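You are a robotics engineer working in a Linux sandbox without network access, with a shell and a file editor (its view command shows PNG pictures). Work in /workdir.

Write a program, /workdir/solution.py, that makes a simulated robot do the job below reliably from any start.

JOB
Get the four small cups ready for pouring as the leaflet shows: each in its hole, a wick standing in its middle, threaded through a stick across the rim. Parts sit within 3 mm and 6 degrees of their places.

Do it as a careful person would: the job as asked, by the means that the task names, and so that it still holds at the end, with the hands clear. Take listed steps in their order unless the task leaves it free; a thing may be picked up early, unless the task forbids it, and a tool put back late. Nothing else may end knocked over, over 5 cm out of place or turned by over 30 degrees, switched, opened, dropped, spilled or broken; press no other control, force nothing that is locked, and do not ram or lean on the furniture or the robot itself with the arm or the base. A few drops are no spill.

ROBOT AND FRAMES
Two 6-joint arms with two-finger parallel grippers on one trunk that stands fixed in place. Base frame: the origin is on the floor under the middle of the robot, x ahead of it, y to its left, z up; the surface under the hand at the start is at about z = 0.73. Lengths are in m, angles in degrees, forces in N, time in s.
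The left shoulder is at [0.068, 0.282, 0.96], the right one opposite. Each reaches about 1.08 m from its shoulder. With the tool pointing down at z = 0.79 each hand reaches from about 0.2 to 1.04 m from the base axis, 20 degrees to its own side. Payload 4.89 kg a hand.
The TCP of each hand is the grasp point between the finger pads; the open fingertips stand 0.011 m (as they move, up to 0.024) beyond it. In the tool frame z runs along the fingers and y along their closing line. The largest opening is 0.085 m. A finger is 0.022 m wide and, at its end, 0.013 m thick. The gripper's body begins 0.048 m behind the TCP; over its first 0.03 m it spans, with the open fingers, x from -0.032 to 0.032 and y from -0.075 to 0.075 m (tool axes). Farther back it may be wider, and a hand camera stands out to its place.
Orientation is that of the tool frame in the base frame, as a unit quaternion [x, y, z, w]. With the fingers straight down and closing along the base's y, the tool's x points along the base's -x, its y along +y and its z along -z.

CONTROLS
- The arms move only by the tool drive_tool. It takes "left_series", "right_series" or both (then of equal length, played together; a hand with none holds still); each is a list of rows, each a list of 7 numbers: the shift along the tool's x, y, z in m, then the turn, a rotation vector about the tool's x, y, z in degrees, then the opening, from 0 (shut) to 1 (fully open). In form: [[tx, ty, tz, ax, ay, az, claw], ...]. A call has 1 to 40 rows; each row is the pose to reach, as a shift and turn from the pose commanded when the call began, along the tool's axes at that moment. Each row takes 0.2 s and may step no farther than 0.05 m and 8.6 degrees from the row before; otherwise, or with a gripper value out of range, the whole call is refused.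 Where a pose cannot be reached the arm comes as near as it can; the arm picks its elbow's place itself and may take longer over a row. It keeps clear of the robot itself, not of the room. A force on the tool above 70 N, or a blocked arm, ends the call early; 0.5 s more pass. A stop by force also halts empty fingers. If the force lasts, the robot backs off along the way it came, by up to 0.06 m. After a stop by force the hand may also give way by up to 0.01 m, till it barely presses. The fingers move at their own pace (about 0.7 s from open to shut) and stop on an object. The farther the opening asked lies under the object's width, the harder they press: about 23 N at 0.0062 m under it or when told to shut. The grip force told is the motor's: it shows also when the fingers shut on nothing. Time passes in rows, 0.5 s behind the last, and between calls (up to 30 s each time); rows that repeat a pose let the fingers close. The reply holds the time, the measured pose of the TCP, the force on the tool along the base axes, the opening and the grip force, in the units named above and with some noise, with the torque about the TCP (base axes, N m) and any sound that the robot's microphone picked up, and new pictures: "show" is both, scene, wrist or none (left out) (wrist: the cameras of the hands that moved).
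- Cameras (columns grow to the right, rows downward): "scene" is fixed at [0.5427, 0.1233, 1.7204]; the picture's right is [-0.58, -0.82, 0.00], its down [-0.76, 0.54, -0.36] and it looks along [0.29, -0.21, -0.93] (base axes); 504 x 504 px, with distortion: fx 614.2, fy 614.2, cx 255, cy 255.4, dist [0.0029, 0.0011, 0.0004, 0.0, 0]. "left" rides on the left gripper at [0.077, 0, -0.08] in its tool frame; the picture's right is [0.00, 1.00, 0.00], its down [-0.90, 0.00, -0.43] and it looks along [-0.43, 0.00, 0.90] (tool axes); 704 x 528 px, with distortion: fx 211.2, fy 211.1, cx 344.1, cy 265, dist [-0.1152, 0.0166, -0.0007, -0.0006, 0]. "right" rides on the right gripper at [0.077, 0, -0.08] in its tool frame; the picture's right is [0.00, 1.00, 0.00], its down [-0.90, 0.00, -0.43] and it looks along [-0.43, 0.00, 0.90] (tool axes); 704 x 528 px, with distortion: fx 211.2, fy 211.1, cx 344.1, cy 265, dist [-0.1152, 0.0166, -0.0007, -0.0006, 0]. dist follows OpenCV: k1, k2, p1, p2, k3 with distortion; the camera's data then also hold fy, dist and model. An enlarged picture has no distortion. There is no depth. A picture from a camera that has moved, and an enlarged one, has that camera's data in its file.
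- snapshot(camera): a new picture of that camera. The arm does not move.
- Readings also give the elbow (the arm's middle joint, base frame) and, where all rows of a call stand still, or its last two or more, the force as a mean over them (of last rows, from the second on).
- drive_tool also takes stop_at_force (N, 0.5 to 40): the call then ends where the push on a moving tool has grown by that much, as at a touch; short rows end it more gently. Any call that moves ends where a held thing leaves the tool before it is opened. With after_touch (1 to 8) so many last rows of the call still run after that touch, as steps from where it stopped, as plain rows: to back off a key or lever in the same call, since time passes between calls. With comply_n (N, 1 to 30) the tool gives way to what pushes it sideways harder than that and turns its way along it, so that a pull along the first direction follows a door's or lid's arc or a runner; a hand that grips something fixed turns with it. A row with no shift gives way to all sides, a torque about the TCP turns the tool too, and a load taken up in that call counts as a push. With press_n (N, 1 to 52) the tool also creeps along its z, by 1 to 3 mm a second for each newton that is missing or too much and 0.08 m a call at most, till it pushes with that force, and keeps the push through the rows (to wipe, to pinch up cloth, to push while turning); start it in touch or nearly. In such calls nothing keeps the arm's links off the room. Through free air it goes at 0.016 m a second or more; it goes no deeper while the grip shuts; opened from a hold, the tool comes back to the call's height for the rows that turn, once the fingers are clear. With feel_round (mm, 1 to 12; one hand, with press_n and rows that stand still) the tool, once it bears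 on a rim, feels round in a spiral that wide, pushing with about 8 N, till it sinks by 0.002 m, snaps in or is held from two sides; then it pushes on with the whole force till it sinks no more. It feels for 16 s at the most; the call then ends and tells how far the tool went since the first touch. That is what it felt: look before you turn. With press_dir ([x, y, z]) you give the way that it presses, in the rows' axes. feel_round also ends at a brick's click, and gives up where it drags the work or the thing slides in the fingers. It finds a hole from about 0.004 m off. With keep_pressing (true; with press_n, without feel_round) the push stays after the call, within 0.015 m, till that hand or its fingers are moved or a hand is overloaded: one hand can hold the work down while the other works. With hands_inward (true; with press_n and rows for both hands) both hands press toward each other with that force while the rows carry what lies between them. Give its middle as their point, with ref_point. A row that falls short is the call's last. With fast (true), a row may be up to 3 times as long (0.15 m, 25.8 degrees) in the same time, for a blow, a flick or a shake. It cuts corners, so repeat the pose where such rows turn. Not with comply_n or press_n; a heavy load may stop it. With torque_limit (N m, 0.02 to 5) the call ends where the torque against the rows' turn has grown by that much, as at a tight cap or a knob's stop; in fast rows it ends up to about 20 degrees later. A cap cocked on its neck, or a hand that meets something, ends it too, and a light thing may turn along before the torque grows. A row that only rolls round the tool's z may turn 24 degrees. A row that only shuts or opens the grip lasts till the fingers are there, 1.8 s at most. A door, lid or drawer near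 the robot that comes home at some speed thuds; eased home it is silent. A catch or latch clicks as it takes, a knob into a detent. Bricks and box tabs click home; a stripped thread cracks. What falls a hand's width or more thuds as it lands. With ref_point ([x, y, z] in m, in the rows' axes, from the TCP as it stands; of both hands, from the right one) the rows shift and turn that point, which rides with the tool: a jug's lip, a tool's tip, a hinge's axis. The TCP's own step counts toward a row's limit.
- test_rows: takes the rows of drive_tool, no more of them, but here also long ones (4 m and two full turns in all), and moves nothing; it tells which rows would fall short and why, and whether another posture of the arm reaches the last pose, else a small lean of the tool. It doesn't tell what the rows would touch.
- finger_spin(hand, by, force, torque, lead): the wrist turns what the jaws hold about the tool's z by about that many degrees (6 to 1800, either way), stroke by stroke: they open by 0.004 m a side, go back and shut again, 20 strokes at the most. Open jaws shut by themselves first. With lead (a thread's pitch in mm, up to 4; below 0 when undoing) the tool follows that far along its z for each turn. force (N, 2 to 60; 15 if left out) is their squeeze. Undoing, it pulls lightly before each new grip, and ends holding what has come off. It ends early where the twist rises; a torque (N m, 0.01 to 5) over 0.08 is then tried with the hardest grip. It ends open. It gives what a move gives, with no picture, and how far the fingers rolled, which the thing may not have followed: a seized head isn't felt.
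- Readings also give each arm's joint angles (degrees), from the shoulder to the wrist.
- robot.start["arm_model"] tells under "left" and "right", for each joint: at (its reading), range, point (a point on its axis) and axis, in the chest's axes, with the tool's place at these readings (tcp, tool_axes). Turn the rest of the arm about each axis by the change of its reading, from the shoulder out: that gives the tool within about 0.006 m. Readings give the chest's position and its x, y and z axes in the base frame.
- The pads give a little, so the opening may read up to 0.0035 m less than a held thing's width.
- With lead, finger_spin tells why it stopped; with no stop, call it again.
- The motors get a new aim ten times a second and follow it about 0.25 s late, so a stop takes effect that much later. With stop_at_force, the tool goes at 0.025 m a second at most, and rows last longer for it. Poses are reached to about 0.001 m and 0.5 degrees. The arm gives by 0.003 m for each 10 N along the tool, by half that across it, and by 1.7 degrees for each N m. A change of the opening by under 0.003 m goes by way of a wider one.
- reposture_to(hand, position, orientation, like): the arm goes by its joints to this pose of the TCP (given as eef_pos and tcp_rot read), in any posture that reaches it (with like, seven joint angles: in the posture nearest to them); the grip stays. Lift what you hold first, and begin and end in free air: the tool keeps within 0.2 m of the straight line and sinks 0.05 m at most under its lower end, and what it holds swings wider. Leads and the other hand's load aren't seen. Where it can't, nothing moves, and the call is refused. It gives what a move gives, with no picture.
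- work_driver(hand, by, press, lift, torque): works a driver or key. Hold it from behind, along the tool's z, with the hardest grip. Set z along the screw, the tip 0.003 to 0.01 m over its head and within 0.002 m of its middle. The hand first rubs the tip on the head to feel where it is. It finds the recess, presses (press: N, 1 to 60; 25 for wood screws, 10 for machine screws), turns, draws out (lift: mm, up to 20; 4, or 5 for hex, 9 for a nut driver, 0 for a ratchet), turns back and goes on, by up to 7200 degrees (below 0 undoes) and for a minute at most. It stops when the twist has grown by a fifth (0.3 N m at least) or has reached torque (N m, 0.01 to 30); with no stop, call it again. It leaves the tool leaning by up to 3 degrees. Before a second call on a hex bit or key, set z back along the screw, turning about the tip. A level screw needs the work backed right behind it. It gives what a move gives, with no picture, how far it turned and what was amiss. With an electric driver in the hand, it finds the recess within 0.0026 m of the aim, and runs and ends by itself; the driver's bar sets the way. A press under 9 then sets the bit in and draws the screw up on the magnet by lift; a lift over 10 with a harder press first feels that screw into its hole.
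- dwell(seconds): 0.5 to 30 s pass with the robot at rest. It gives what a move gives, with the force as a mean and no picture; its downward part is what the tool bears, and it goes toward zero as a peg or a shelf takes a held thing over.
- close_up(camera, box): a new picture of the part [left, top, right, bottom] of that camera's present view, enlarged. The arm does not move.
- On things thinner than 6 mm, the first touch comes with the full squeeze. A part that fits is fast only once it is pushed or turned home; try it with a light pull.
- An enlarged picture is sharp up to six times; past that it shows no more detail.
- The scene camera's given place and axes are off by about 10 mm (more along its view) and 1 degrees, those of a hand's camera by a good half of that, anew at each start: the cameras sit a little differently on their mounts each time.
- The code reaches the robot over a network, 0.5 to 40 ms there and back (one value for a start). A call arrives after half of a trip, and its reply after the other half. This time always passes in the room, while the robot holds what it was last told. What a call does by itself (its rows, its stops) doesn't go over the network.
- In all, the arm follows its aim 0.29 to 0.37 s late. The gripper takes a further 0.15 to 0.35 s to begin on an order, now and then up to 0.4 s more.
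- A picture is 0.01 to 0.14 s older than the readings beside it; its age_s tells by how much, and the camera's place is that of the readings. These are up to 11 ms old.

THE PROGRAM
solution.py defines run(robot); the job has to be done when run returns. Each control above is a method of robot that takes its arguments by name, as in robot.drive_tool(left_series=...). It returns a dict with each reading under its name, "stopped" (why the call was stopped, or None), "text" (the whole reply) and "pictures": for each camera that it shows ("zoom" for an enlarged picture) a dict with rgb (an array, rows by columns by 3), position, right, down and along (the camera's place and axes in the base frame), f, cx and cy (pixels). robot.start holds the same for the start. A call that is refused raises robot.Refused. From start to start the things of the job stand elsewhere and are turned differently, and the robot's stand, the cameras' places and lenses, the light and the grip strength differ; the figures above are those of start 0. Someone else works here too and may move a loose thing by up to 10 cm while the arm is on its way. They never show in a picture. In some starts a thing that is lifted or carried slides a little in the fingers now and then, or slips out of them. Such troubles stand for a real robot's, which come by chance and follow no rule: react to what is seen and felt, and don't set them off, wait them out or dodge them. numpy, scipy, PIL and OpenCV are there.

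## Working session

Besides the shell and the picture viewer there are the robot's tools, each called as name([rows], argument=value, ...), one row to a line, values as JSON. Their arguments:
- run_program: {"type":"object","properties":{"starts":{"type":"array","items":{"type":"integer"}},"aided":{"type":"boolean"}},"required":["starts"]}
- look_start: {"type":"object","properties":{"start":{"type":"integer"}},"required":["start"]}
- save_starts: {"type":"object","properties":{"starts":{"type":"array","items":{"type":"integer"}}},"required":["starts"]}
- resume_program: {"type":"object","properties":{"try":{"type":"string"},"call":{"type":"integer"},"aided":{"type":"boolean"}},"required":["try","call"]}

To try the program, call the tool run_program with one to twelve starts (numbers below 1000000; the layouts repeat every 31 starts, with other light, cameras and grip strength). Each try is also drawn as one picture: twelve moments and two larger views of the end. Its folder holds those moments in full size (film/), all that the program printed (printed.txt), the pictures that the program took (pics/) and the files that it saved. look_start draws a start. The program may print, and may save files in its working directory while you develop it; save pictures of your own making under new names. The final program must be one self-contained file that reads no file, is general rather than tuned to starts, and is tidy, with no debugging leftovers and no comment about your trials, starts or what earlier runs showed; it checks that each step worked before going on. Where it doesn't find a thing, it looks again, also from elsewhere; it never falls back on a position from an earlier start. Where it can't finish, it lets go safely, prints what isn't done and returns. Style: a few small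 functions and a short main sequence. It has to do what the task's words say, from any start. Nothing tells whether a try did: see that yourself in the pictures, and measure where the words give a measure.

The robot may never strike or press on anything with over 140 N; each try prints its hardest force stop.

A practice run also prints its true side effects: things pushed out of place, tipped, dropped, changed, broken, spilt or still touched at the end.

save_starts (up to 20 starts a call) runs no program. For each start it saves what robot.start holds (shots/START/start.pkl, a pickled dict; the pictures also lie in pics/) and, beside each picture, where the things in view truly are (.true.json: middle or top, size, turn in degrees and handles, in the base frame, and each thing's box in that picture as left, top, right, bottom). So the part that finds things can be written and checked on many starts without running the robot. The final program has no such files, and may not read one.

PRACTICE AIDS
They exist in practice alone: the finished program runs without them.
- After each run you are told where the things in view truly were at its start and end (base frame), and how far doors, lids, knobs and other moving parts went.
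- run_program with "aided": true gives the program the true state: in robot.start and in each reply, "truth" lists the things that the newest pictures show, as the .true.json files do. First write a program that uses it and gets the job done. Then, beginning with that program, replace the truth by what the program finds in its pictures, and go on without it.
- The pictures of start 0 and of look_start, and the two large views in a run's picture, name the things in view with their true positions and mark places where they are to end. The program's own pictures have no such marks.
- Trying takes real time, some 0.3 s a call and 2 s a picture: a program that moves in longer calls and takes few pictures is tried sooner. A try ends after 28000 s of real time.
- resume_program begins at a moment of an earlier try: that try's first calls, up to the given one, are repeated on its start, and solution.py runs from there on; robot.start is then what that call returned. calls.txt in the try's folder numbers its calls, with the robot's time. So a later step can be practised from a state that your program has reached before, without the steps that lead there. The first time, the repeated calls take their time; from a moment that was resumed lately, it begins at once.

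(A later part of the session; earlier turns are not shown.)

```bash
cd /workdir && cat src/30_things.py src/40_find.py
```

```text
# ---------------------------------------------------------------- the things

def rim_edges(points, outward, eye):
    """Level edges, with their normals across the line of sight."""
    normals = unit(np.cross(points - eye, np.cross(UP, outward)))
    return points, normals * np.sign(eye[2] - points[:, 2:])


def tube_edges(points, tangents, radius, eye):
    """Both flanks of a round tube."""
    normals = unit(np.cross(points - eye, tangents))
    return np.r_[points + radius * normals, points - radius * normals], np.r_[normals, -normals]


def rounded_outline(half_x, half_y, radius, z, spacing):
    """Points along a level rectangle with round corners, and the outward direction at each."""
    corners, outward = ring(radius, z, 4 * max(int(radius / spacing * 1.6), 1))
    parts = [(corners + np.sign(outward) * [half_x - radius, half_y - radius, 0], outward)]
    for (x, y), length, out in (((1, 0), half_y, half_x), ((0, 1), half_x, half_y)):
        along = np.arange(radius - length + spacing / 2, length - radius, spacing)[:, None]
        for normal in np.array([[x, y, 0.0], [-x, -y, 0.0]]):
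            parts.append((along * [y, x, 0] + out * normal + z * UP, np.ones_like(along) * normal))
    return joined(*parts)


def joined(*parts):
    return tuple(map(np.concatenate, zip(*parts)))


def chosen(part, keep):
    return part[0][keep], part[1][keep]


def faces(part, eye):
    """Which points of an outline have their outer side towards the eye."""
    return np.sum((eye - part[0]) * part[1], axis=1) > 0


def outside(excess):
    """The signed distance to a solid, given how far points exceed each of its half sizes."""
    return np.linalg.norm(np.maximum(excess, 0), axis=-1) + np.minimum(excess.max(axis=-1), 0)


def box_distance(points, half_x, half_y, low, high):
    return outside(np.abs(points - UP * (low + high) / 2) - [half_x, half_y, (high - low) / 2])


def cone_distance(points, low_radius, high_radius, height):
    radius = np.interp(points[:, 2], [0, height], [low_radius, high_radius])
    return outside(np.c_[np.hypot(*points[:, :2].T) - radius, np.abs(points[:, 2] - height / 2) - height / 2])


Grip = namedtuple("Grip", "tool opening squeeze cost")
ALL_ROUND = yaws(0, 360, 15)


def both_ways(*angles):
    return sorted({sign * angle for angle in angles for sign in (1, -1)}, key=abs)


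def pivot(height, angle):
    """A turn about the closing line of fingers that hold a thing at a height."""
    return shift(z=height) @ turn(y=angle) @ shift(z=-height)


def tip_grip(point, swing, opening, squeeze, cost, pose=np.eye(4)):
    """A grip that brings the lowest part of the fingertips to a point, for a thing at a pose."""
    tool = tool_frame(0, swing)
    lowest = np.array([0.011 * np.sign(swing), 0, fingertip(opening)])
    return Grip(inverse(pose) @ placed(tool, point - apply(tool, lowest)), opening, squeeze, cost)


class Thing:
    """A rigid thing. In its own frame it has edges(eye), distance(points) and points on its hull.

    A loose thing also has grips, the spins that leave it looking the same, the attitudes in which it rests,
    the jolts by which it may have shifted, the rise of its place over the bottom of a hole, and the heights over
    its place (stops) at which it is looked at, at which it is aimed for the last time, and down to which it is lowered.
    """
    tint, slack, held_slack = None, FREE, (0.01, 0.01, 0.01, 0.1, 0.1, 0.1)
    doubtful, plain, jolts = 0.4, 0.62, [np.eye(4)]

    def __init__(self, pose=None):
        self.pose, self.examined = pose, False

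    @property
    def position(self):
        return self.pose[:3, 3]

    @property
    def body(self):
        return apply(self.pose, self.hull)

    @property
    def middle(self):
        return self.body.mean(axis=0)

    def clearance(self, points):
        return self.distance((points - self.position) @ self.pose[:3, :3])

    def overlaps(self, points):
        """Whether it shares any ground with the hull of some points, as seen from above."""
        hulls = [cv2.convexHull(np.float32(1000 * corners[:, :2])) for corners in (self.body, points)]
        return cv2.intersectConvexConvex(*hulls)[0] > 0


class Holder(Thing):
    """The origin is the middle of its top; the row of holes runs along y."""
    name, tint, slack = "holder", (1.0, -0.8, 0.0), LEVEL
    half, height, hole_radius, hole_depth = (0.043, 0.168), 0.028, 0.0271, 0.0199
    holes = [shift(y=0.083 * k) for k in (1.5, 0.5, -0.5, -1.5)]
    hull = block(*half, -height, 0)

    def edges(self, eye):
        border = rounded_outline(*self.half, 0.012, 0, 0.006)
        points, outward = ring(self.hole_radius)
        holes = [(apply(hole, points), -outward) for hole in self.holes]
        return rim_edges(*joined(chosen(border, ~faces(border, eye)), *holes), eye)

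    def distance(self, points):
        return box_distance(points, *self.half, -self.height, 0)


class Board(Thing):
    """The origin is the middle of its top; it carries two rails."""
    name, tint = "board", (-1.0, 0.0, 1.0)
    half, height = (0.105, 0.305), 0.009
    rails = [shift(0, -0.213), shift(0, -0.267)]
    rail_size = (0.088, 0.003, 0, 0.012)

    def edges(self, eye):
        return rim_edges(*rounded_outline(self.half[0] - 0.001, self.half[1] - 0.001, 0.012, 0, 0.008), eye)

    def distance(self, points):
        return np.min([box_distance(points, *self.half, -self.height, 0)]
                      + [box_distance(points - rail[:3, 3], *self.rail_size) for rail in self.rails], axis=0)


class Leaflet(Thing):
    """The origin is the middle of its lower edge; it leans back towards x."""
    name, tint = "leaflet", (-0.3, 0.0, 1.0)
    half_width, length, lean = 0.21, 0.31, turn(y=30)
    hull = apply(lean, block(0.002, half_width, 0, length))

    def edges(self, eye):
        along, upward = np.linspace(-self.half_width, self.half_width, 50), np.linspace(0, 0.09, 15)
        points = np.r_[np.outer(along, [0, 1, 0]), np.outer(upward, UP) + [0, self.half_width, 0],
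                       np.outer(upward, UP) - [0, self.half_width, 0]]
        tangents = np.repeat([[0, -1, 0], [0, 0, -1], [0, 0, 1]], [50, 15, 15], axis=0)
        points = apply(self.lean, points)
        return points, unit(np.cross(points - eye, apply(self.lean, tangents)))

    def distance(self, points):
        points = apply(inverse(self.lean), points) - [0.06, 0, 0]
        return box_distance(points, 0.06, self.half_width, -0.06, self.length)


class Cup(Thing):
    """The origin is the middle of its foot; z points to the mouth."""
    height, foot_radius, wall_radius, rim_radius, bead, floor = 0.062, 0.0225, 0.0287, 0.0297, 0.0011, 0.005
    hull = np.r_[ring(foot_radius, 0, 16)[0], ring(rim_radius + bead, height, 16)[0]]
    spins, rise, stops, tolerance = ALL_ROUND, 0.0, (0.03, 0.005, -0.003), 0.002
    firm_width, narrowing = 0.0577, 1.0
    jolts = [pivot(0.062, angle) @ shift(z=slide) for angle in both_ways(0, 10, 22, 40) for slide in both_ways(0, 0.008)]
    attitudes = [np.eye(4)] + [yaw @ turn(y=84) for yaw in yaws(0, 360, 30)]
    grips = [Grip(shift(z=0.062) @ tool_frame(0, swing), 0.073, 0.054, abs(swing) / 30)
             for swing in both_ways(0, 10, 20, 30)]
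    grips += [Grip(shift(z=0.056) @ tool_frame(0, swing), 0.076, 0.0535, abs(swing) / 30)
              for swing in both_ways(38, 45, 60, 75, 90, 105, 115)]
    grips += [Grip(shift(z=0.04) @ tool_frame(0, swing), 0.076, 0.051, 5) for swing in both_ways(90, 105, 120, 135)]

    def __init__(self, colour, pose=None):
        super().__init__(pose)
        self.colour, self.name = colour, colour + " cup"

    def outer_wall(self, eye):
        """The wall's two flanks, and which points of a ring lie on the side that is seen."""
        slope = (self.wall_radius - self.foot_radius) / self.height
        spread = np.arccos(np.clip((self.foot_radius + slope * eye[2]) / np.hypot(*eye[:2]), -1, 1))
        angles = np.repeat(np.arctan2(eye[1], eye[0]) + spread * np.array([-1, 1]), 14)
        outward, z = np.c_[np.cos(angles), np.sin(angles), 0 * angles], np.tile(np.linspace(0.002, 0.056, 14), 2)
        flanks = outward * (self.foot_radius + slope * z[:, None]) + np.outer(z, UP), unit(outward - slope * UP)
        return chosen(flanks, np.full(28, 0.3 < spread < 2.8)), ring(1)[1] @ unit(eye * [1, 1, 0]) > np.cos(spread)

    def through_mouth(self, points, eye):
        """How far from the axis the lines of sight to points pass the mouth."""
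        if eye[2] <= self.height:
            return np.full(len(points), np.inf)
        crossing = points + (eye - points) * (self.height - points[:, 2:]) / (eye[2] - points[:, 2:])
        return np.hypot(*crossing[:, :2].T)

    def edges(self, eye):
        flanks, front = self.outer_wall(eye)
        wall = joined(flanks, chosen(rim_edges(*ring(self.foot_radius), eye), front | (eye[2] < 0)))
        points, outward = ring(self.rim_radius, self.height - self.bead)
        rim = tube_edges(points, np.cross(UP, outward), self.bead, eye)
        points, normals = joined(chosen(wall, self.through_mouth(wall[0], eye) > self.rim_radius + 2 * self.bead),
                                 chosen(rim, np.tile(front | (eye[2] > self.height), 2)))
        return points * [1, self.narrowing, 1], normals

    def distance(self, points):
        return cone_distance(points, self.foot_radius, self.rim_radius + self.bead / 2, self.height)

    @property
    def mouth(self):
        return apply(self.pose, ring(self.rim_radius - self.bead, self.height)[0])


class CupPaint(Cup):
    """The coloured part of a cup alone."""
    tint = (1.0,)

    def edges(self, eye):
        flanks, front = self.outer_wall(eye)
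        foot = rim_edges(*ring(self.foot_radius), eye)
        lip = rim_edges(*ring(self.rim_radius, self.height - 2 * self.bead), eye)
        return joined(flanks, chosen((foot[0], foot[1] * -np.sign(foot[1][:, 2:])), front),
                      chosen((lip[0], lip[1] * np.sign(lip[1][:, 2:])), front))


class Wick(Thing):
    """The origin is the middle of its tab's underside; z runs along the stem."""
    name, slack, held_slack = "wick", (0.01, 0.01, 0.002, 0.1, 0.1, 0.1), (0.001, 0.001, 0.001, 0.03, 0.03, 0.03)
    length, radius, tab_radius = 0.09, 0.00125, 0.0088
    hull = np.r_[ring(tab_radius, 0, 8)[0], ring(radius, length / 2, 4)[0], ring(radius, length, 4)[0]]
    spins, rise, stops, tolerance = ALL_ROUND, Cup.floor, (0.066, 0.004, -0.007), 0.0018
    attitudes = [np.eye(4)] + [yaw @ turn(y=94.8) for yaw in yaws(0, 360, 30)]
    jolts = [pivot(0.075, angle) for angle in both_ways(0, 3, 6, 10, 14, 19, 25)]
    grips = [Grip(shift(z=0.09) @ tool_frame(0, swing), 0.018, 0.0, abs(swing) / 30)
             for swing in (0, 10, -10, 20, 28, 36)]
    grips += [tip_grip(np.array([along, 0, 0.0003]), swing, 0.013, 0.0, 2 + 10 * along, shift(z=0.0088) @ turn(y=94.8))
              for along in (0.074, 0.05, 0.035) for swing in (-57, -49, -41, -20, 0)]

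    def edges(self, eye):
        stem = tube_edges(np.outer(np.linspace(0.008, self.length - 0.002, 36), UP), UP, self.radius, eye)
        sight = unit(self.length * UP - eye)
        onward = np.tile(unit(UP - sight[2] * sight), (4, 1))
        tip = (self.length - self.radius) * UP + self.radius * onward, onward
        return joined(stem, tip, rim_edges(*ring(self.tab_radius, 0.0005, 32), eye))

    def distance(self, points):
        return np.minimum(cone_distance(points, self.radius, self.radius, self.length),
                          cone_distance(points, self.tab_radius, self.tab_radius, 0.001))


class Tab(Wick):
    """The foot of a wick alone."""

    def edges(self, eye):
        return rim_edges(*ring(self.tab_radius, 0.0005, 32), eye)


class Stick(Thing):
    """The origin is the middle of its hole; x runs along it and z is up."""
    name, doubtful, plain, drags = "stick", 0.5, 0.75, 0
    half, thickness, hole_radius = (0.0503, 0.009), 0.003, 0.0026
    hull = np.r_[rounded_outline(*half, half[1], -thickness / 2, 0.005)[0],
                 rounded_outline(*half, half[1], thickness / 2, 0.005)[0]]
    top = rounded_outline(*half, half[1], thickness / 2, 0.0025)
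    spins, rise, stops, tolerance = [np.eye(4), turn(z=180)], Cup.height + thickness / 2, (0.046, 0.037, 0.0), 0.0026
    jolts = [shift(x=slide) @ turn(y=angle)
             for angle in both_ways(0, 14) for slide in both_ways(0, 0.006, 0.012, 0.018, 0.025)]
    attitudes = [turn(z=yaw) for yaw in (0, 30, -30, 60, -60, 90)]
    grips = [tip_grip(np.array([along, 0, -depth]), swing, opening, 0.012,
                      abs(swing) / 20 + abs(along) / 0.025 + (0.004 - depth) * 100 + (0.028 - opening) * 60)
             for along in both_ways(0, 0.01, 0.02, 0.03, 0.038) for swing in both_ways(0, 8, 16, 24, 32)
             for depth in (0.004, 0.0015) for opening in (0.028, 0.023)]
    presses = [tip_grip(np.array([across, 0, 0.0015]), swing, 0.04, 0.04, 0)
               for swing in both_ways(0, 12, 24) for across in both_ways(0, 0.003, 0.006)]

    def edges(self, eye):
        points, outward = ring(self.hole_radius, self.thickness / 2, 20)
        return rim_edges(*joined(self.top, (points, -outward)), eye)

    def distance(self, points):
        return box_distance(points, *self.half, -self.thickness / 2, self.thickness / 2)


class LitStick(Stick):
    """A stick that lies in the light, and so is paler than what is round it."""
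    tint = (1.0, 0.0, 0.0)


# ---------------------------------------------------------------- finding the things

CUP_HUES = {"orange": (29, 11, 0.64), "green": (84, 19, 0.42), "blue": (192, 22, 0.42), "yellow": (51, 11, 0.45)}


def best_fit(thing, starts, views, reach, enough=1.0, **options):
    """Of the fits from several starts the one with the most evidence, as (supported share, pose)."""
    most, best = -np.inf, (0.0, None)
    for start in starts:
        pose = fit(thing, start, views, reach, **options)
        share, count = support(thing, pose, views)
        evidence = (share - 0.3) * max(count, 40)
        if evidence > most:
            most, best = evidence, (share, pose)
        if best[0] > enough:
            break
    return best


def coincide(thing, other):
    return type(thing) is type(other) and np.mean(other.clearance(thing.body) < 0.005) > 0.3


def distinct(kind, candidates, least):
    """Things at the well supported poses among (support, pose) pairs; no two fill the same room."""
    things = []
    for share, pose in sorted(candidates, key=lambda pair: -pair[0]):
        thing = kind(pose)
        if share > least and not any(coincide(thing, other) for other in things):
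            things.append(thing)
    return things


def painted(view, colour):
    """The view with an image of how much each pixel looks like the paint of a cup."""
    middle, spread, least = CUP_HUES[colour]
    hue, saturation, value = cv2.split(cv2.cvtColor(view.image, cv2.COLOR_RGB2HSV))
    likeness = np.exp(-((hue - middle) / spread) ** 4) * np.clip((saturation - least) / 0.16 + 0.5, 0, 1)
    return view.with_image(cv2.GaussianBlur(likeness * (value > 0.15), (0, 0), 1.0))


def find_cup(colour, views, area):
    """The cup of a colour, standing or lying, in a list that is empty if it is not seen."""
    paints, area = [painted(view, colour) for view in views], area.raised(Cup.height / 2)
    plans = [cv2.GaussianBlur(area.resample(view, view.image), (0, 0), 0.012 / area.step) for view in paints]
    attitudes = Cup.attitudes + [turn(y=180)]
    for cell, position in area.peaks(sum(plans), 3, 0.04):
        telling = np.argsort([-plan[cell] for plan in plans])[:5]
        starts = [shift(*position) @ attitude @ shift(z=-Cup.height / 2) for attitude in attitudes]
        share, pose = best_fit(CupPaint(colour), starts, [paints[k] for k in telling], 0.012, 0.65, finest=0.001)
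        if share > 0.22:
            return [Cup(colour, fit(Cup(colour), pose, [views[k] for k in telling], 0.001))]
    return []


def check_guess(thing, guess, view, views, found, rises):
    """The fits in all views that a guess from one view leads to at several heights, unless it is among those found."""
    share, guess = best_fit(thing, [guess], [view], 0.003, finest=0.001, slack=LEVEL)
    known = any(other > 0.5 and np.linalg.norm(np.subtract(*view.pixels(np.array([pose, guess])[:, :3, 3])))
                < 0.008 / view.pixel_size(guess[:3, 3]) for other, pose in found)
    starts = [placed(guess, view.onto_level(guess[:3, 3], guess[2, 3] + rise)) for rise in rises]
    return [] if share < 0.35 or known else [best_fit(thing, starts, views, 0.003, 0.65)]


def find_sticks(views, area, known):
    """The known sticks and those that lie low, lean on the board's edge, or lie on the holder or its cups."""
    def sticks(least):
        return [stick for stick in distinct(Stick, found, least) if stick.body[:, 2].min() > area.centre[2] - 0.005]

    found = [(1.0, stick.pose) for stick in known]
    level, rolled = yaws(-90, 90, 5), [yaw @ turn(x=35) for yaw in yaws(0, 360, 6)]
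    for attitudes, rise, spread in ((level, 0.01, 0.01), (rolled, 0.01, 0.01), (level, 0.06, 0.02)):
        for view in views:
            if len(sticks(0.68 if view is not views[0] else 0.55)) >= len(Holder.holes):
                return sticks(0.55)
            for guess in match_outline(view, LitStick(), area.raised(rise), attitudes, 5):
                found += check_guess(LitStick(), guess, view, views, found, (0.0, -spread, spread))
    return sticks(0.55)


def stem_likeness(view, points, direction):
    """How much a two-dimensional array of points looks like parts of thin stems that run in a direction."""
    across = 2.2 * Wick.radius * unit(np.cross(points - view.eye, direction))
    left, middle, right = (view.colours(view.pixels(points + side * across)) for side in (-1, 0, 1))
    return saturated(np.sqrt(np.maximum(np.mean((middle - left) * (middle - right), axis=2), 0))) * view.sees(points)


def find_wicks(views, area):
    """The wicks that stand on the table or the board."""
    wick, rises, shown = Wick(), np.linspace(0.015, Wick.length - 0.003, 16), 0
    for view in views:
        pixels = np.dstack(np.meshgrid(*map(np.arange, view.clear.shape[::-1])))
        image = np.float32(stem_likeness(view, view.points_at(pixels, area.centre[2] + wick.length / 2), UP))
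        shown += np.sqrt(np.mean([area.resample(view, image, rise) for rise in rises], axis=0))
    looks = sum(area.resample(view, np.float32(view.clear), wick.length / 2) for view in views)
    candidates = [best_fit(wick, [shift(*position + rise * UP) for rise in (Board.height, 0)], views, 0.001, 0.55,
                           slack=(0.01, 0.01, 0.001, 0.03, 0.03, 0.03))
                  for _, position in area.peaks(shown / (looks + 1), 28, 0.012)]
    return distinct(Wick, candidates, 0.45)


def thin_lines(view, z, count=24):
    """The straight lines in a view that look most like stems, each as two points on a level plane."""
    grey = np.uint8(np.clip(150 * view.image.mean(axis=2), 0, 255))
    lines = view.points_at(cv2.createLineSegmentDetector().detect(grey)[0].reshape(-1, 2, 2), z)
    across = Wick.radius * unit(np.cross(lines - view.eye, np.diff(lines, axis=1)))
    lines = np.r_[lines + across, lines - across]
    spans = np.diff(lines, axis=1)
    likeness = stem_likeness(view, np.linspace(lines[:, 0], lines[:, 1], 16, axis=1), spans).mean(axis=1)
    lengths = np.linalg.norm(spans[:, 0], axis=1)
    return lines[np.argsort(-likeness ** 2 * np.minimum(lengths, 0.04) * (lengths < 0.13))[:count]]


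def guess_fallen_wicks(views, area, known, count=20):
    """Likely poses of wicks in any attitude, from thin lines that two views share; a few poses for each line."""
    lines, stems = [thin_lines(view, area.centre[2] + 0.03) for view in views], []
    for (view, own), (other, others) in itertools.combinations(zip(views, lines), 2):
        normals, sights = np.cross(others[:, 0] - other.eye, others[:, 1] - other.eye), own - view.eye
        with np.errstate(all="ignore"):
            depths = normals @ (other.eye - view.eye) / (sights @ normals.T)
        stems.append((view.eye + sights[:, None] * depths.transpose(0, 2, 1)[..., None]).reshape(-1, 2, 3))
    stems = np.concatenate(stems)
    stems = stems[np.all(np.abs(stems - area.centre - 0.06 * UP) < [*area.half, 0.065], axis=(1, 2))]
    for thing in known:
        stems = stems[thing.clearance(stems.mean(axis=1)) > 0.005]
    ways = unit(np.diff(stems, axis=1))
    points = stems.mean(axis=1, keepdims=True) + ways * np.arange(-0.1, 0.1, 0.002)[:, None]
    likeness = sum(stem_likeness(view, points, ways) for view in views) / (sum(view.sees(points) for view in views) + 1)
    scores = cv2.filter2D(likeness, -1, np.repeat([[-1.5, 0, 1, 0, -1.5]], [8, 4, 41, 4, 8], axis=1))
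    guesses = []
    for best in np.argsort(-scores.max(axis=1)):
        middle = points[best, scores[best].argmax()]
        if len(guesses) < count and all(np.linalg.norm(middle - other) > 0.008 for other, _ in guesses):
            guesses.append((middle, ways[best, 0]))
    return [[shift(*middle) @ pointing(sign * way) @ shift(z=slide - Wick.length / 2)
             for sign in (1, -1) for slide in (0, -0.008, 0.008)] for middle, way in guesses]


def find_level(thing, lookouts, views, area, reach, slack=LEVEL):
    """The best supported pose of a big thing that stands level in an area, as (support, pose)."""
    starts = [pose for view in lookouts for pose in match_outline(view, thing, area, yaws(-45, 46, 2), 2)]
    return best_fit(thing, starts, views, reach, slack=slack)
```

```bash
cd /workdir && cat src/50_bench.py
```

```text
# ---------------------------------------------------------------- the bench

KINDS = (Cup, Wick, Stick)
CUP_ORDER = ("orange", "green", "blue", "yellow")
SURFACE_AT_START = 0.73
FREE_AIR = 0.127
ROOM_TO_THE_RIGHT = 0.64
SWEEP_OFFSETS = ((0, 0), (-0.11, 0.02), (0.04, 0.05), (-0.05, -0.06))


class Bench:
    """What is known of the table and the things on it. A station holds the things that are settled at one hole."""

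    def __init__(self, robot):
        self.hands = [Hand(robot, side) for side in ("left", "right")]
        self.holder, self.board, self.leaflet = Holder(), Board(), Leaflet()
        self.loose, self.stations = [], [{} for _ in CUP_ORDER]
        self.at_work, self.sweep_offsets = None, itertools.cycle(SWEEP_OFFSETS)

    @property
    def table(self):
        return SURFACE_AT_START if self.holder.pose is None else self.holder.position[2] - Holder.height - Board.height

    @property
    def things(self):
        return self.loose + [thing for station in self.stations for thing in station.values()]

    def lacking(self, kind):
        """The stations that still lack a kind of thing."""
        return [index for index, station in enumerate(self.stations) if kind not in station]

    def place_for(self, kind, index):
        """Where a kind of thing belongs at a station, given what stands there already."""
        place = self.holder.pose @ Holder.holes[index] @ shift(z=kind.rise - Holder.hole_depth)
        if kind is Wick:
            place[:2, 3] = (place[:2, 3] + self.stations[index][Cup].position[:2]) / 2
        if kind is Stick:
            place[:2, 3] = apply(self.stations[index][Wick].pose, Wick.length * UP)[:2]
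        return place

    def near(self, index):
        """The loose things at a station."""
        return [thing for thing in self.loose if apart(shift(*thing.middle), self.place_for(Cup, index)) < 0.03]

    def missing(self, kind):
        """How many things of a kind are not accounted for."""
        return len(self.stations) - sum(isinstance(thing, kind) for thing in self.things)

    def over_ground(self, points):
        return min(points[:, 2].min() - self.table, self.board.clearance(points).min())

    def room(self, tool, width, spared):
        """How much room the gripper has at a pose and on its way out of it. Fingertips may graze the ground."""
        points = apply(tool, gripper_points(width))
        ground = min(self.over_ground(points + 0.004 * UP), 0.004 + 4 * self.over_ground(points))
        swept = (points + np.outer([0, 0.012, 0.03, 0.06], way_out(tool))[:, None]).reshape(-1, 3)
        swept = swept[swept[:, 2] < self.table + FREE_AIR]
        near = [thing for thing in self.things if thing not in spared and apart(thing.pose, tool) < 0.2]
        return min(ground, self.leaflet.clearance(points).min() - 0.004,
                   *(thing.clearance(swept).min(initial=1.0) for thing in [self.holder, *near]))

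    def raised(self, tool, outline, direction=None):
        """A tool pose drawn back until an outline that rides on it hangs in the free air above all things."""
        direction = way_out(tool) if direction is None else direction
        lack = self.table + FREE_AIR - (outline @ tool[2, :3] + tool[2, 3]).min()
        return shift(*direction * max(lack, 0) / direction[2]) @ tool

    def leaflet_gap(self, hand, tool):
        return 1.0 if self.leaflet.pose is None else self.leaflet.clearance(apply(tool, hand.outline)).min()

    def withdraw(self, hand, direction=None):
        """Take a hand up into the free air, gently at first."""
        direction = way_out(hand.commanded) if direction is None else direction
        top = self.raised(hand.commanded, hand.outline, direction)
        way = straight_way(hand.commanded, top, 0.008)
        hand.move(*way[:6], top)

    def travel(self, hand, goal, width=None):
        """Take a hand through the free air to a pose, once the other hand is out of the way."""
        if self.at_work not in (None, hand):
            self.park(self.at_work)
        self.at_work, start = hand, self.raised(hand.commanded, hand.outline)
        way = [self.raised(pose, hand.outline, UP) for pose in straight_way(start, goal, 0.038)]
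        way = [shift(x=-1.3 * max(0.015 - self.leaflet_gap(hand, pose), 0)) @ pose for pose in way[:-1]]
        hand.move(start, *way, goal, width=width)

    def park(self, hand):
        self.at_work = None
        self.travel(hand, shift(0.47, hand.sign * 0.34, 1.02) @ tool_frame())
        self.at_work = None

    def go_and_look(self, hand, target, distance, points, yaw=0.0, pitch=0.0):
        """A view of points from a pose that shows a target clear of the fingers, swung forward as need be."""
        for swing in np.arange(pitch, 50, 4):
            tool = tool_frame(yaw, swing)
            sight = (tool @ turn(y=-12))[:3, 2]
            tool = placed(tool, target - distance * sight - (tool @ CAMERA_MOUNT)[:3, 3])
            tool = self.raised(tool, hand.outline, -sight)
            if hand.reaches(tool) and self.leaflet_gap(hand, tool) > 0.015:
                self.travel(hand, tool)
                return hand.photograph(points)
        raise Setback(f"the {hand.side} hand finds no place to look from")

    def screened(self, view, thing):
        """The view without what other things hide of a thing."""
        view = copy.copy(view)
        if view.hand.load not in (None, thing):
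            view.hide(apply(view.tool @ view.hand.load_in_tool, view.hand.load.hull), 0.002)
        for other in self.things:
            if isinstance(other, Wick) or other is thing:
                continue
            if isinstance(other, Stick):
                view.hide(other.body - 0.003 * UP, 0.002)
            elif other.clearance(thing.middle[None])[0] < 0:
                view.hide(other.body, 0.0005, other.mouth)
            elif thing is self.holder or (np.linalg.norm(other.middle - view.eye)
                                          < np.linalg.norm(thing.middle - view.eye)):
                view.hide(other.body, 0.001)
        return view


# ---------------------------------------------------------------- looking round

def find_holder(bench):
    """Look for the holder from where the hands are, and then from elsewhere."""
    area = Area((0.75, 0, SURFACE_AT_START + Board.height + Holder.height), (0.3, 0.5), 0.002)
    for attempt, hand in enumerate(bench.hands * 3):
        if attempt >= 2:
            bench.travel(hand, shift(0.62, hand.sign * (0.3 - 0.05 * attempt), 1.05) @ tool_frame())
        view = hand.photograph(area.centre + block(0.2, 0.35, 0, 0))
        starts = match_outline(view, bench.holder, area, yaws(-90, 90, 3), 3)
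        share, pose = best_fit(bench.holder, starts, [view], 0.006, slack=(0.02, 0.02, 0.02, 0.03, 0.03, 0.3))
        if share > 0.3:
            bench.holder.pose = shift(*view.onto_level(pose[:3, 3], area.centre[2])) @ turn(z=heading(pose[:3, 0]))
            bench.hands[1].wall = bench.holder.position[1] - ROOM_TO_THE_RIGHT
            return
    raise Setback("the holder was not found")


def calibrate_camera(bench, hand):
    """Calibrate a hand's camera on the holder, seen from several sides."""
    holder, target = bench.holder, bench.holder.position + [0, hand.sign * 0.04, 0]
    frame = target + block(0.06, 0.15, 0, 0)
    views = [bench.go_and_look(hand, target, distance, frame, hand.sign * yaw, pitch)
             for distance, yaw, pitch in ((0.22, -60, 10), (0.22, 0, 30), (0.22, 45, -10), (0.33, 0, 0))]
    holder.pose = calibrate(hand, holder, views)
    hand.calibrated = support(holder, holder.pose, views)[0] > 0.4
    if not hand.calibrated:
        raise Setback(f"the {hand.side} camera could not be calibrated")


def sweep(bench, hand, offset):
    """Six views of the hand's half of the table: from above on the way out, slanting ones on the way back."""
    middle, views = np.r_[bench.holder.position[:2] + np.multiply(offset, [1, hand.sign]), bench.table], []
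    for ahead, pitch, order in ((0.06, 0, 1), (0.16, 26, -1)):
        for aside in (0.05, 0.2, 0.35)[::order]:
            target = middle + [ahead, hand.sign * aside, 0]
            views.append(bench.go_and_look(hand, target, 0.31, target + block(0.19, 0.2, 0, 0), 0, pitch))
    return views


def find_fixtures(bench, views, area):
    """Find the board and the leaflet in the views of a sweep, and tell whether both are known."""
    for thing, lookouts, rise in ((bench.board, views[:6:3], Board.height), (bench.leaflet, views[8::3], 0.003)):
        if thing.pose is None:
            share, pose = find_level(thing, lookouts, views, area.raised(rise), 0.004)
            thing.pose = pose if share > 0.25 else None
    return bench.board.pose is not None and bench.leaflet.pose is not None


def find_fallen_wicks(bench, views, area):
    """The wicks that have come to rest in any attitude. The print of the leaflet is left out of account."""
    views, found = [copy.copy(view) for view in views], []
    for view in views:
        view.hide(bench.leaflet.body, 0.004)
    for starts in guess_fallen_wicks(views, area, [thing for thing in bench.things if not isinstance(thing, Cup)]):
        wick = Wick(starts[0])
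        screened = [bench.screened(view, wick) for view in views]
        share, pose = best_fit(wick, starts, screened, 0.003)
        if share > 0.57 and support(Tab(), pose, screened)[0] > 0.3 and pose[2, 3] < bench.holder.position[2] + 0.012:
            found.append((share, pose))
    return distinct(Wick, found, 0)


def take_stock(bench, views, area):
    """Add to the loose things what the views of a sweep show of those that are missing."""
    for colour in CUP_ORDER:
        if not any(isinstance(thing, Cup) and thing.colour == colour for thing in bench.things):
            admit(bench, find_cup(colour, views, area))
    if bench.missing(Stick):
        admit(bench, find_sticks(views, area, [thing for thing in bench.things if isinstance(thing, Stick)]))
    if bench.missing(Wick):
        admit(bench, find_wicks(views, area))
    if bench.missing(Wick):
        admit(bench, find_fallen_wicks(bench, views, area))


def admit(bench, things):
    """Add things that a sweep shows, unless they are known already. A wick is so thin that it takes a close look."""
    for thing in things:
        if bench.missing(type(thing)) and not any(coincide(thing, other) for other in bench.things):
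            bench.loose.append(thing)
            let_rest(bench, thing)
            if isinstance(thing, Wick):
                try:
                    examine(bench, min(bench.hands, key=lambda hand: -hand.sign * thing.position[1]), thing)
                except Setback:
                    bench.loose.remove(thing)


def survey(bench):
    """Check the stations and find all other things anew; look again from elsewhere while something is missing."""
    bench.loose = [thing for index in range(len(CUP_ORDER)) for thing in bench.near(index)]
    for index, station in enumerate(bench.stations):
        if station or bench.near(index):
            inspect(bench, bench.at_work, index)
    area = Area(np.r_[bench.holder.position[:2] + [0.09, -0.09], bench.table], (0.24, 0.5), 0.001)
    for offset in itertools.islice(bench.sweep_offsets, 3):
        hands = sorted(bench.hands, key=lambda hand: hand is not bench.at_work)
        first, second = (sweep(bench, hand, offset) for hand in hands)
        views = first[:3] + second[:3] + first[3:] + second[3:]
        if find_fixtures(bench, views, area):
            take_stock(bench, views, area)
            if not any(map(bench.missing, KINDS)):
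                return
    if bench.board.pose is None or bench.leaflet.pose is None:
        raise Setback("the board or the leaflet was not found")


def let_rest(bench, thing):
    """Take out of a measured pose the small tilt and gap that a thing at rest on the ground cannot have."""
    axis = thing.pose[:3, 2]
    if angle_between(axis, UP) < 3:
        thing.pose = shift(*thing.position) @ turn(z=heading(thing.pose[:3, 0]))
    elif thing.spins is ALL_ROUND:
        thing.pose = shift(*thing.position) @ pointing(axis)
    gap = bench.over_ground(thing.body)
    if abs(gap) < 0.003:
        thing.pose = shift(z=-gap) @ thing.pose


def surroundings(points, margin):
    return (points[:, None] + block(margin, margin, 0, 0)).reshape(-1, 3)


def look_closely(bench, hand, points, yaw=None, pitch=8.0):
    """Two near views of some points, from their left and from their right."""
    middle = points.mean(axis=0)
    yaw = hand.facing(middle) if yaw is None else yaw
    across = 0.04 * turn(z=yaw)[:3, 1]
    nearer = 1 if (hand.pose[:3, 3] - middle) @ across > 0 else -1
    return [bench.go_and_look(hand, middle + side * across, 0.19, surroundings(points, 0.02), yaw, pitch)
            for side in (nearer, -nearer)]


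def measure(bench, thing, views, starts, slack):
    """The best fit of a thing to what the views show of it, as (support, pose)."""
    return best_fit(thing, starts, [bench.screened(view, thing) for view in views], 0.003, thing.plain, slack=slack)


def relocate(bench, thing, views, slack, jolts=(np.eye(4),)):
    """Measure a thing that is about where it was believed to be, and tell whether it is there."""
    share, pose = measure(bench, thing, views, thing.pose @ np.array(jolts), slack)
    if share > thing.doubtful:
        thing.pose = pose
    return share > thing.doubtful


def examine(bench, hand, thing):
    """Measure a loose thing from near by."""
    if not relocate(bench, thing, look_closely(bench, hand, thing.body), thing.slack, thing.jolts):
        raise Setback(f"the {thing.name} is not where it was")
    let_rest(bench, thing)
    thing.examined = True


def relocate_at(bench, thing, views, seat):
    """Measure a thing at a station: level at its proper height, unless another pose fits the views far better."""
    level = shift(*thing.position[:2], seat[2, 3] + thing.rise) @ turn(z=heading(thing.pose[:3, 0]))
    share, pose = measure(bench, thing, views, [level], LEVEL)
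    if share < thing.plain:
        other = measure(bench, thing, views, thing.pose @ np.array(thing.jolts), thing.slack)
        share, pose = other if other[0] > share + 0.08 else (share, pose)
    if share > thing.doubtful:
        thing.pose = pose
    return share > thing.doubtful


def sits_right(bench, thing, index, tolerance):
    """Whether a measured thing is in its place at a station."""
    station, seat = bench.stations[index], bench.place_for(Cup, index)
    if KINDS.index(type(thing)) != len(station) or isinstance(thing, Cup) and thing.colour != CUP_ORDER[index]:
        return False
    if isinstance(thing, Stick):
        skew = min(angle_between(thing.pose[:3, 0], sign * seat[:3, 0]) for sign in (1, -1))
    else:
        skew = angle_between(thing.pose[:3, 2], UP)
    centres = (seat, station[Cup].pose) if isinstance(thing, Wick) else (seat,)
    return (skew < 4.5 and abs(thing.position[2] - seat[2, 3] - thing.rise) < 0.003
            and all(apart(shift(*thing.middle), centre) < tolerance for centre in centres))


def inspect(bench, hand, index):
    """Measure all that is at a station, and tell whether all was seen. What sits right there is settled."""
    station, seat = bench.stations[index], bench.place_for(Cup, index)
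    views = look_closely(bench, hand, apply(seat, block(0.035, 0.035, 0.02, 0.08)), pitch=0)
    if not relocate(bench, bench.holder, views, LEVEL):
        raise Setback("the holder is not where it was")
    settled = list(station.values())
    bench.loose += settled
    station.clear()
    present = sorted(bench.near(index), key=lambda thing: KINDS.index(type(thing)))
    for thing in sorted(present, key=lambda thing: not isinstance(thing, Stick)):
        thing.examined = relocate_at(bench, thing, views, seat)
        if not thing.examined:
            bench.loose.remove(thing)
    for thing in present:
        if thing.examined and sits_right(bench, thing, index, 0.0029 if thing in settled else thing.tolerance):
            bench.loose.remove(thing)
            station[type(thing)] = thing
    return all(thing.examined for thing in present)
```

```bash
cd /workdir && cat src/60_plan.py
```

```text
# ---------------------------------------------------------------- planning

Carry = namedtuple("Carry", "hand thing grip start goal station cost")
Drag = namedtuple("Drag", "hand thing grip start end goal")


def leeway(bench, hand, thing, pose, grip):
    """How much room a hand has when it holds a thing at a pose with a grip; none if that is out of its reach."""
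    tool, outline = pose @ grip.tool, np.r_[gripper_points(grip.opening), apply(inverse(grip.tool), thing.hull)]
    if not (hand.reaches(tool) and hand.reaches(bench.raised(tool, outline))):
        return 0.0
    underlay = [other for other in bench.things if isinstance(thing, Stick) and isinstance(other, Cup)
                and other.overlaps(apply(pose, thing.hull)) and pose[2, 3] > other.body[:, 2].max() - 0.002]
    return bench.room(tool, grip.opening, [thing, *underlay])


def stance(bench, hand, thing, pose, grip):
    """The best spin of a thing at a pose for a hand to hold it with a grip, as (cost, spun pose)."""
    options = []
    for spin in thing.spins:
        tool = pose @ spin @ grip.tool
        if tool[2, 2] < -0.5 and abs(tool[2, 1]) < 0.4:
            options.append((abs(yaw_and_lean(tool)[0] - hand.facing(tool[:3, 3])) / 150, pose @ spin))
    best = np.inf, None
    for twist, spun in sorted(options, key=lambda option: option[0]):
        room = leeway(bench, hand, thing, spun, grip) if twist + 0.7 < best[0] else 0.0
        if room > 0.0008 and twist + 0.003 / room < best[0]:
            best = twist + 0.003 / room, spun
    return best


def direct_plan(bench, thing, goal, station=None, limit=9.0):
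    """The cheapest way to carry a thing to a goal in one grip, or None."""
    best = None
    for grip in sorted(thing.grips, key=lambda grip: grip.cost):
        for hand in bench.hands:
            if grip.cost + 1.5 < limit:
                start_cost, start = stance(bench, hand, thing, thing.pose, grip)
                goal_cost, end = stance(bench, hand, thing, goal, grip) if start is not None else (np.inf, None)
                if grip.cost + start_cost + goal_cost < limit:
                    limit = grip.cost + start_cost + goal_cost
                    best = Carry(hand, thing, grip, start, end, station, limit)
    return best


def is_free(bench, thing, pose, margin):
    """Whether a thing at a pose keeps a margin from the holder and from all other things."""
    body = apply(pose, thing.hull)
    return all(other.clearance(body).min() > margin and not other.overlaps(body)
               for other in [bench.holder, *bench.things] if other is not thing)


def resting_places(bench, thing):
    """Free poses on the board, or on the strip of table before it, in which a thing rests; upright and near first."""
    poses = []
    for (x, level), y in itertools.product(((0.055, 0), (-0.14, -Board.height)), np.arange(-0.15, 0.26, 0.08)):
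        for attitude in thing.attitudes:
            hull = apply(attitude, thing.hull)
            offset = [x, y, level] - np.r_[hull.mean(axis=0)[:2], hull[:, 2].min()]
            if level == 0 or attitude is thing.attitudes[0] and np.ptp(hull[:, 0]) < 0.065:
                poses.append(bench.board.pose @ shift(*offset) @ attitude)
    return sorted((pose for pose in poses if is_free(bench, thing, pose, 0.012)),
                  key=lambda pose: apart(pose, thing.pose) - pose[2, 2])


def holds_at(bench, thing, pose, count=8):
    """The best few ways for each hand to hold a thing at a pose, as (cost, hand, grip, spun pose)."""
    found = []
    for grip in sorted(thing.grips, key=lambda grip: grip.cost):
        for hand in bench.hands:
            if sum(option[1] is hand for option in found) < count:
                cost, spun = stance(bench, hand, thing, pose, grip)
                found += [(grip.cost + cost, hand, grip, spun)] if spun is not None else []
    return sorted(found, key=lambda option: option[0])


def relay_plan(bench, thing, goal):
    """The cheapest way to put a thing down where a new grip can take it to the goal, or None."""
    firsts, seconds, best = holds_at(bench, thing, thing.pose), holds_at(bench, thing, goal), None
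    for rest in resting_places(bench, thing) if firsts and seconds else []:
        onward = next((cost + more for cost, hand, grip, _ in seconds
                       for more in [stance(bench, hand, thing, rest, grip)[0]] if more < np.inf), np.inf)
        for cost, hand, grip, start in firsts:
            if cost + onward + 0.7 < (best.cost if best else np.inf):
                more, end = stance(bench, hand, thing, rest, grip)
                total = cost + more + onward + apart(rest, thing.pose) + apart(rest, goal)
                if total < (best.cost if best else np.inf):
                    best = Carry(hand, thing, grip, start, end, None, total)
    return best


def slide(bench, stick, length, twist, angle):
    """The poses of a stick that is drawn flat along the ground and off the board's edge, or None if it is blocked."""
    level = min(bench.table, bench.board.position[2], key=lambda z: abs(z - stick.body[:, 2].min()))
    flat = shift(*stick.position[:2], level + Stick.thickness / 2) @ turn(z=heading(stick.pose[:3, 0]))
    poses = [flat @ shift(*length * part * turn(z=angle)[:3, 0]) @ turn(z=twist * part) for part in np.linspace(0, 1, 7)]
    overlaps = [np.sum(bench.board.clearance(apply(pose, Stick.hull) + 0.001 * UP) < 0) for pose in poses]
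    if overlaps[-1] or np.any(np.diff(overlaps) > 0) or not all(is_free(bench, stick, at, 0.002) for at in poses[2:]):
        return None
    return [shift(z=Board.height * (overlap > 0)) @ pose for pose, overlap in zip(poses, overlaps)]


def drag_plan(bench, stick):
    """A way to draw a stick aside under the fingertips to where it lies flat and can be gripped, or None."""
    easy_grips = [grip for grip in stick.grips if grip.cost < 2.5][::2]
    for motion in itertools.product((0.025, 0.045, 0.07), (0, 30, -30), (90, -90, 45, -45, 135, -135, 0, 180)):
        poses = slide(bench, stick, *motion)
        if poses and any(leeway(bench, hand, stick, poses[-1] @ spin, grip) > 0.003
                         for grip, hand, spin in itertools.product(easy_grips, bench.hands, stick.spins)):
            for press, hand, spin in itertools.product(stick.presses, bench.hands[::-1], stick.spins):
                tools = [pose @ spin @ turn(z=90) @ press.tool for pose in poses]
                if abs(yaw_and_lean(tools[0])[0] - hand.facing(stick.position)) < 100 and all(
                        hand.reaches(tool) and bench.room(tool, press.opening, [stick]) > 0.0015 for tool in tools):
                    start = shift(z=(poses[-1] - poses[0])[2, 3]) @ tools[0]
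                    return Drag(hand, stick, press, start, tools[-1], poses[-1])
    return None


def clearing_plan(bench, thing):
    """A way to put a thing well aside, or None."""
    rests = [rest for rest in resting_places(bench, thing) if apart(rest, thing.pose) > 0.12 and rest[2, 2] > 0.9]
    return next(filter(None, (direct_plan(bench, thing, rest) for rest in rests[:6])), None)


def candidates(bench, kind):
    """The loose things of a kind, each with a station that it is meant for; one at a station stays there."""
    things = [thing for thing in bench.loose if isinstance(thing, kind)]
    if kind is Cup:
        return [(thing, CUP_ORDER.index(thing.colour)) for thing in things]
    places = {index: bench.place_for(kind, index) for index in bench.lacking(kind)}
    near = [(thing, index) for thing in things for index in places if apart(thing.pose, places[index]) < 0.03]
    farthest = max(places, key=lambda index: sum(apart(places[index], thing.pose) for thing in things))
    return near or [(thing, farthest) for thing in things]


def in_the_way(bench, thing, index):
    """The loose things that lie over a thing or at its place."""
    place = apply(bench.place_for(Cup, index), Cup.hull)
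    return [other for other in bench.loose if other is not thing
            and (other.overlaps(place) or other.overlaps(thing.body) and other.middle[2] > thing.middle[2])]


def next_plan(bench, kind):
    """The best next move towards placing the things of a kind, or None."""
    pairs = sorted(candidates(bench, kind), key=lambda pair: not pair[0].examined)
    free = [(thing, bench.place_for(kind, index), index) for thing, index in pairs
            if not in_the_way(bench, thing, index)]
    best = None
    for thing, goal, index in free:
        best = direct_plan(bench, thing, goal, index, best.cost - 0.4 if best else 9.0) or best
    if best and kind is Stick and best.thing.drags < 2 and leeway(bench, best.hand, best.thing, best.start,
                                                                  best.grip) < 0.002:
        best = drag_plan(bench, best.thing) or best
    blockers = [other for pair in pairs for other in in_the_way(bench, *pair)]
    blockers += [other for other in bench.loose for thing, _, _ in free if 0 < apart(other.pose, thing.pose) < 0.09]
    detours = itertools.chain((relay_plan(bench, thing, goal) for thing, goal, _ in free),
                              (drag_plan(bench, thing) for thing, _, _ in free if kind is Stick),
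                              (clearing_plan(bench, other) for other in blockers))
    return best or next(filter(None, detours), None)
```

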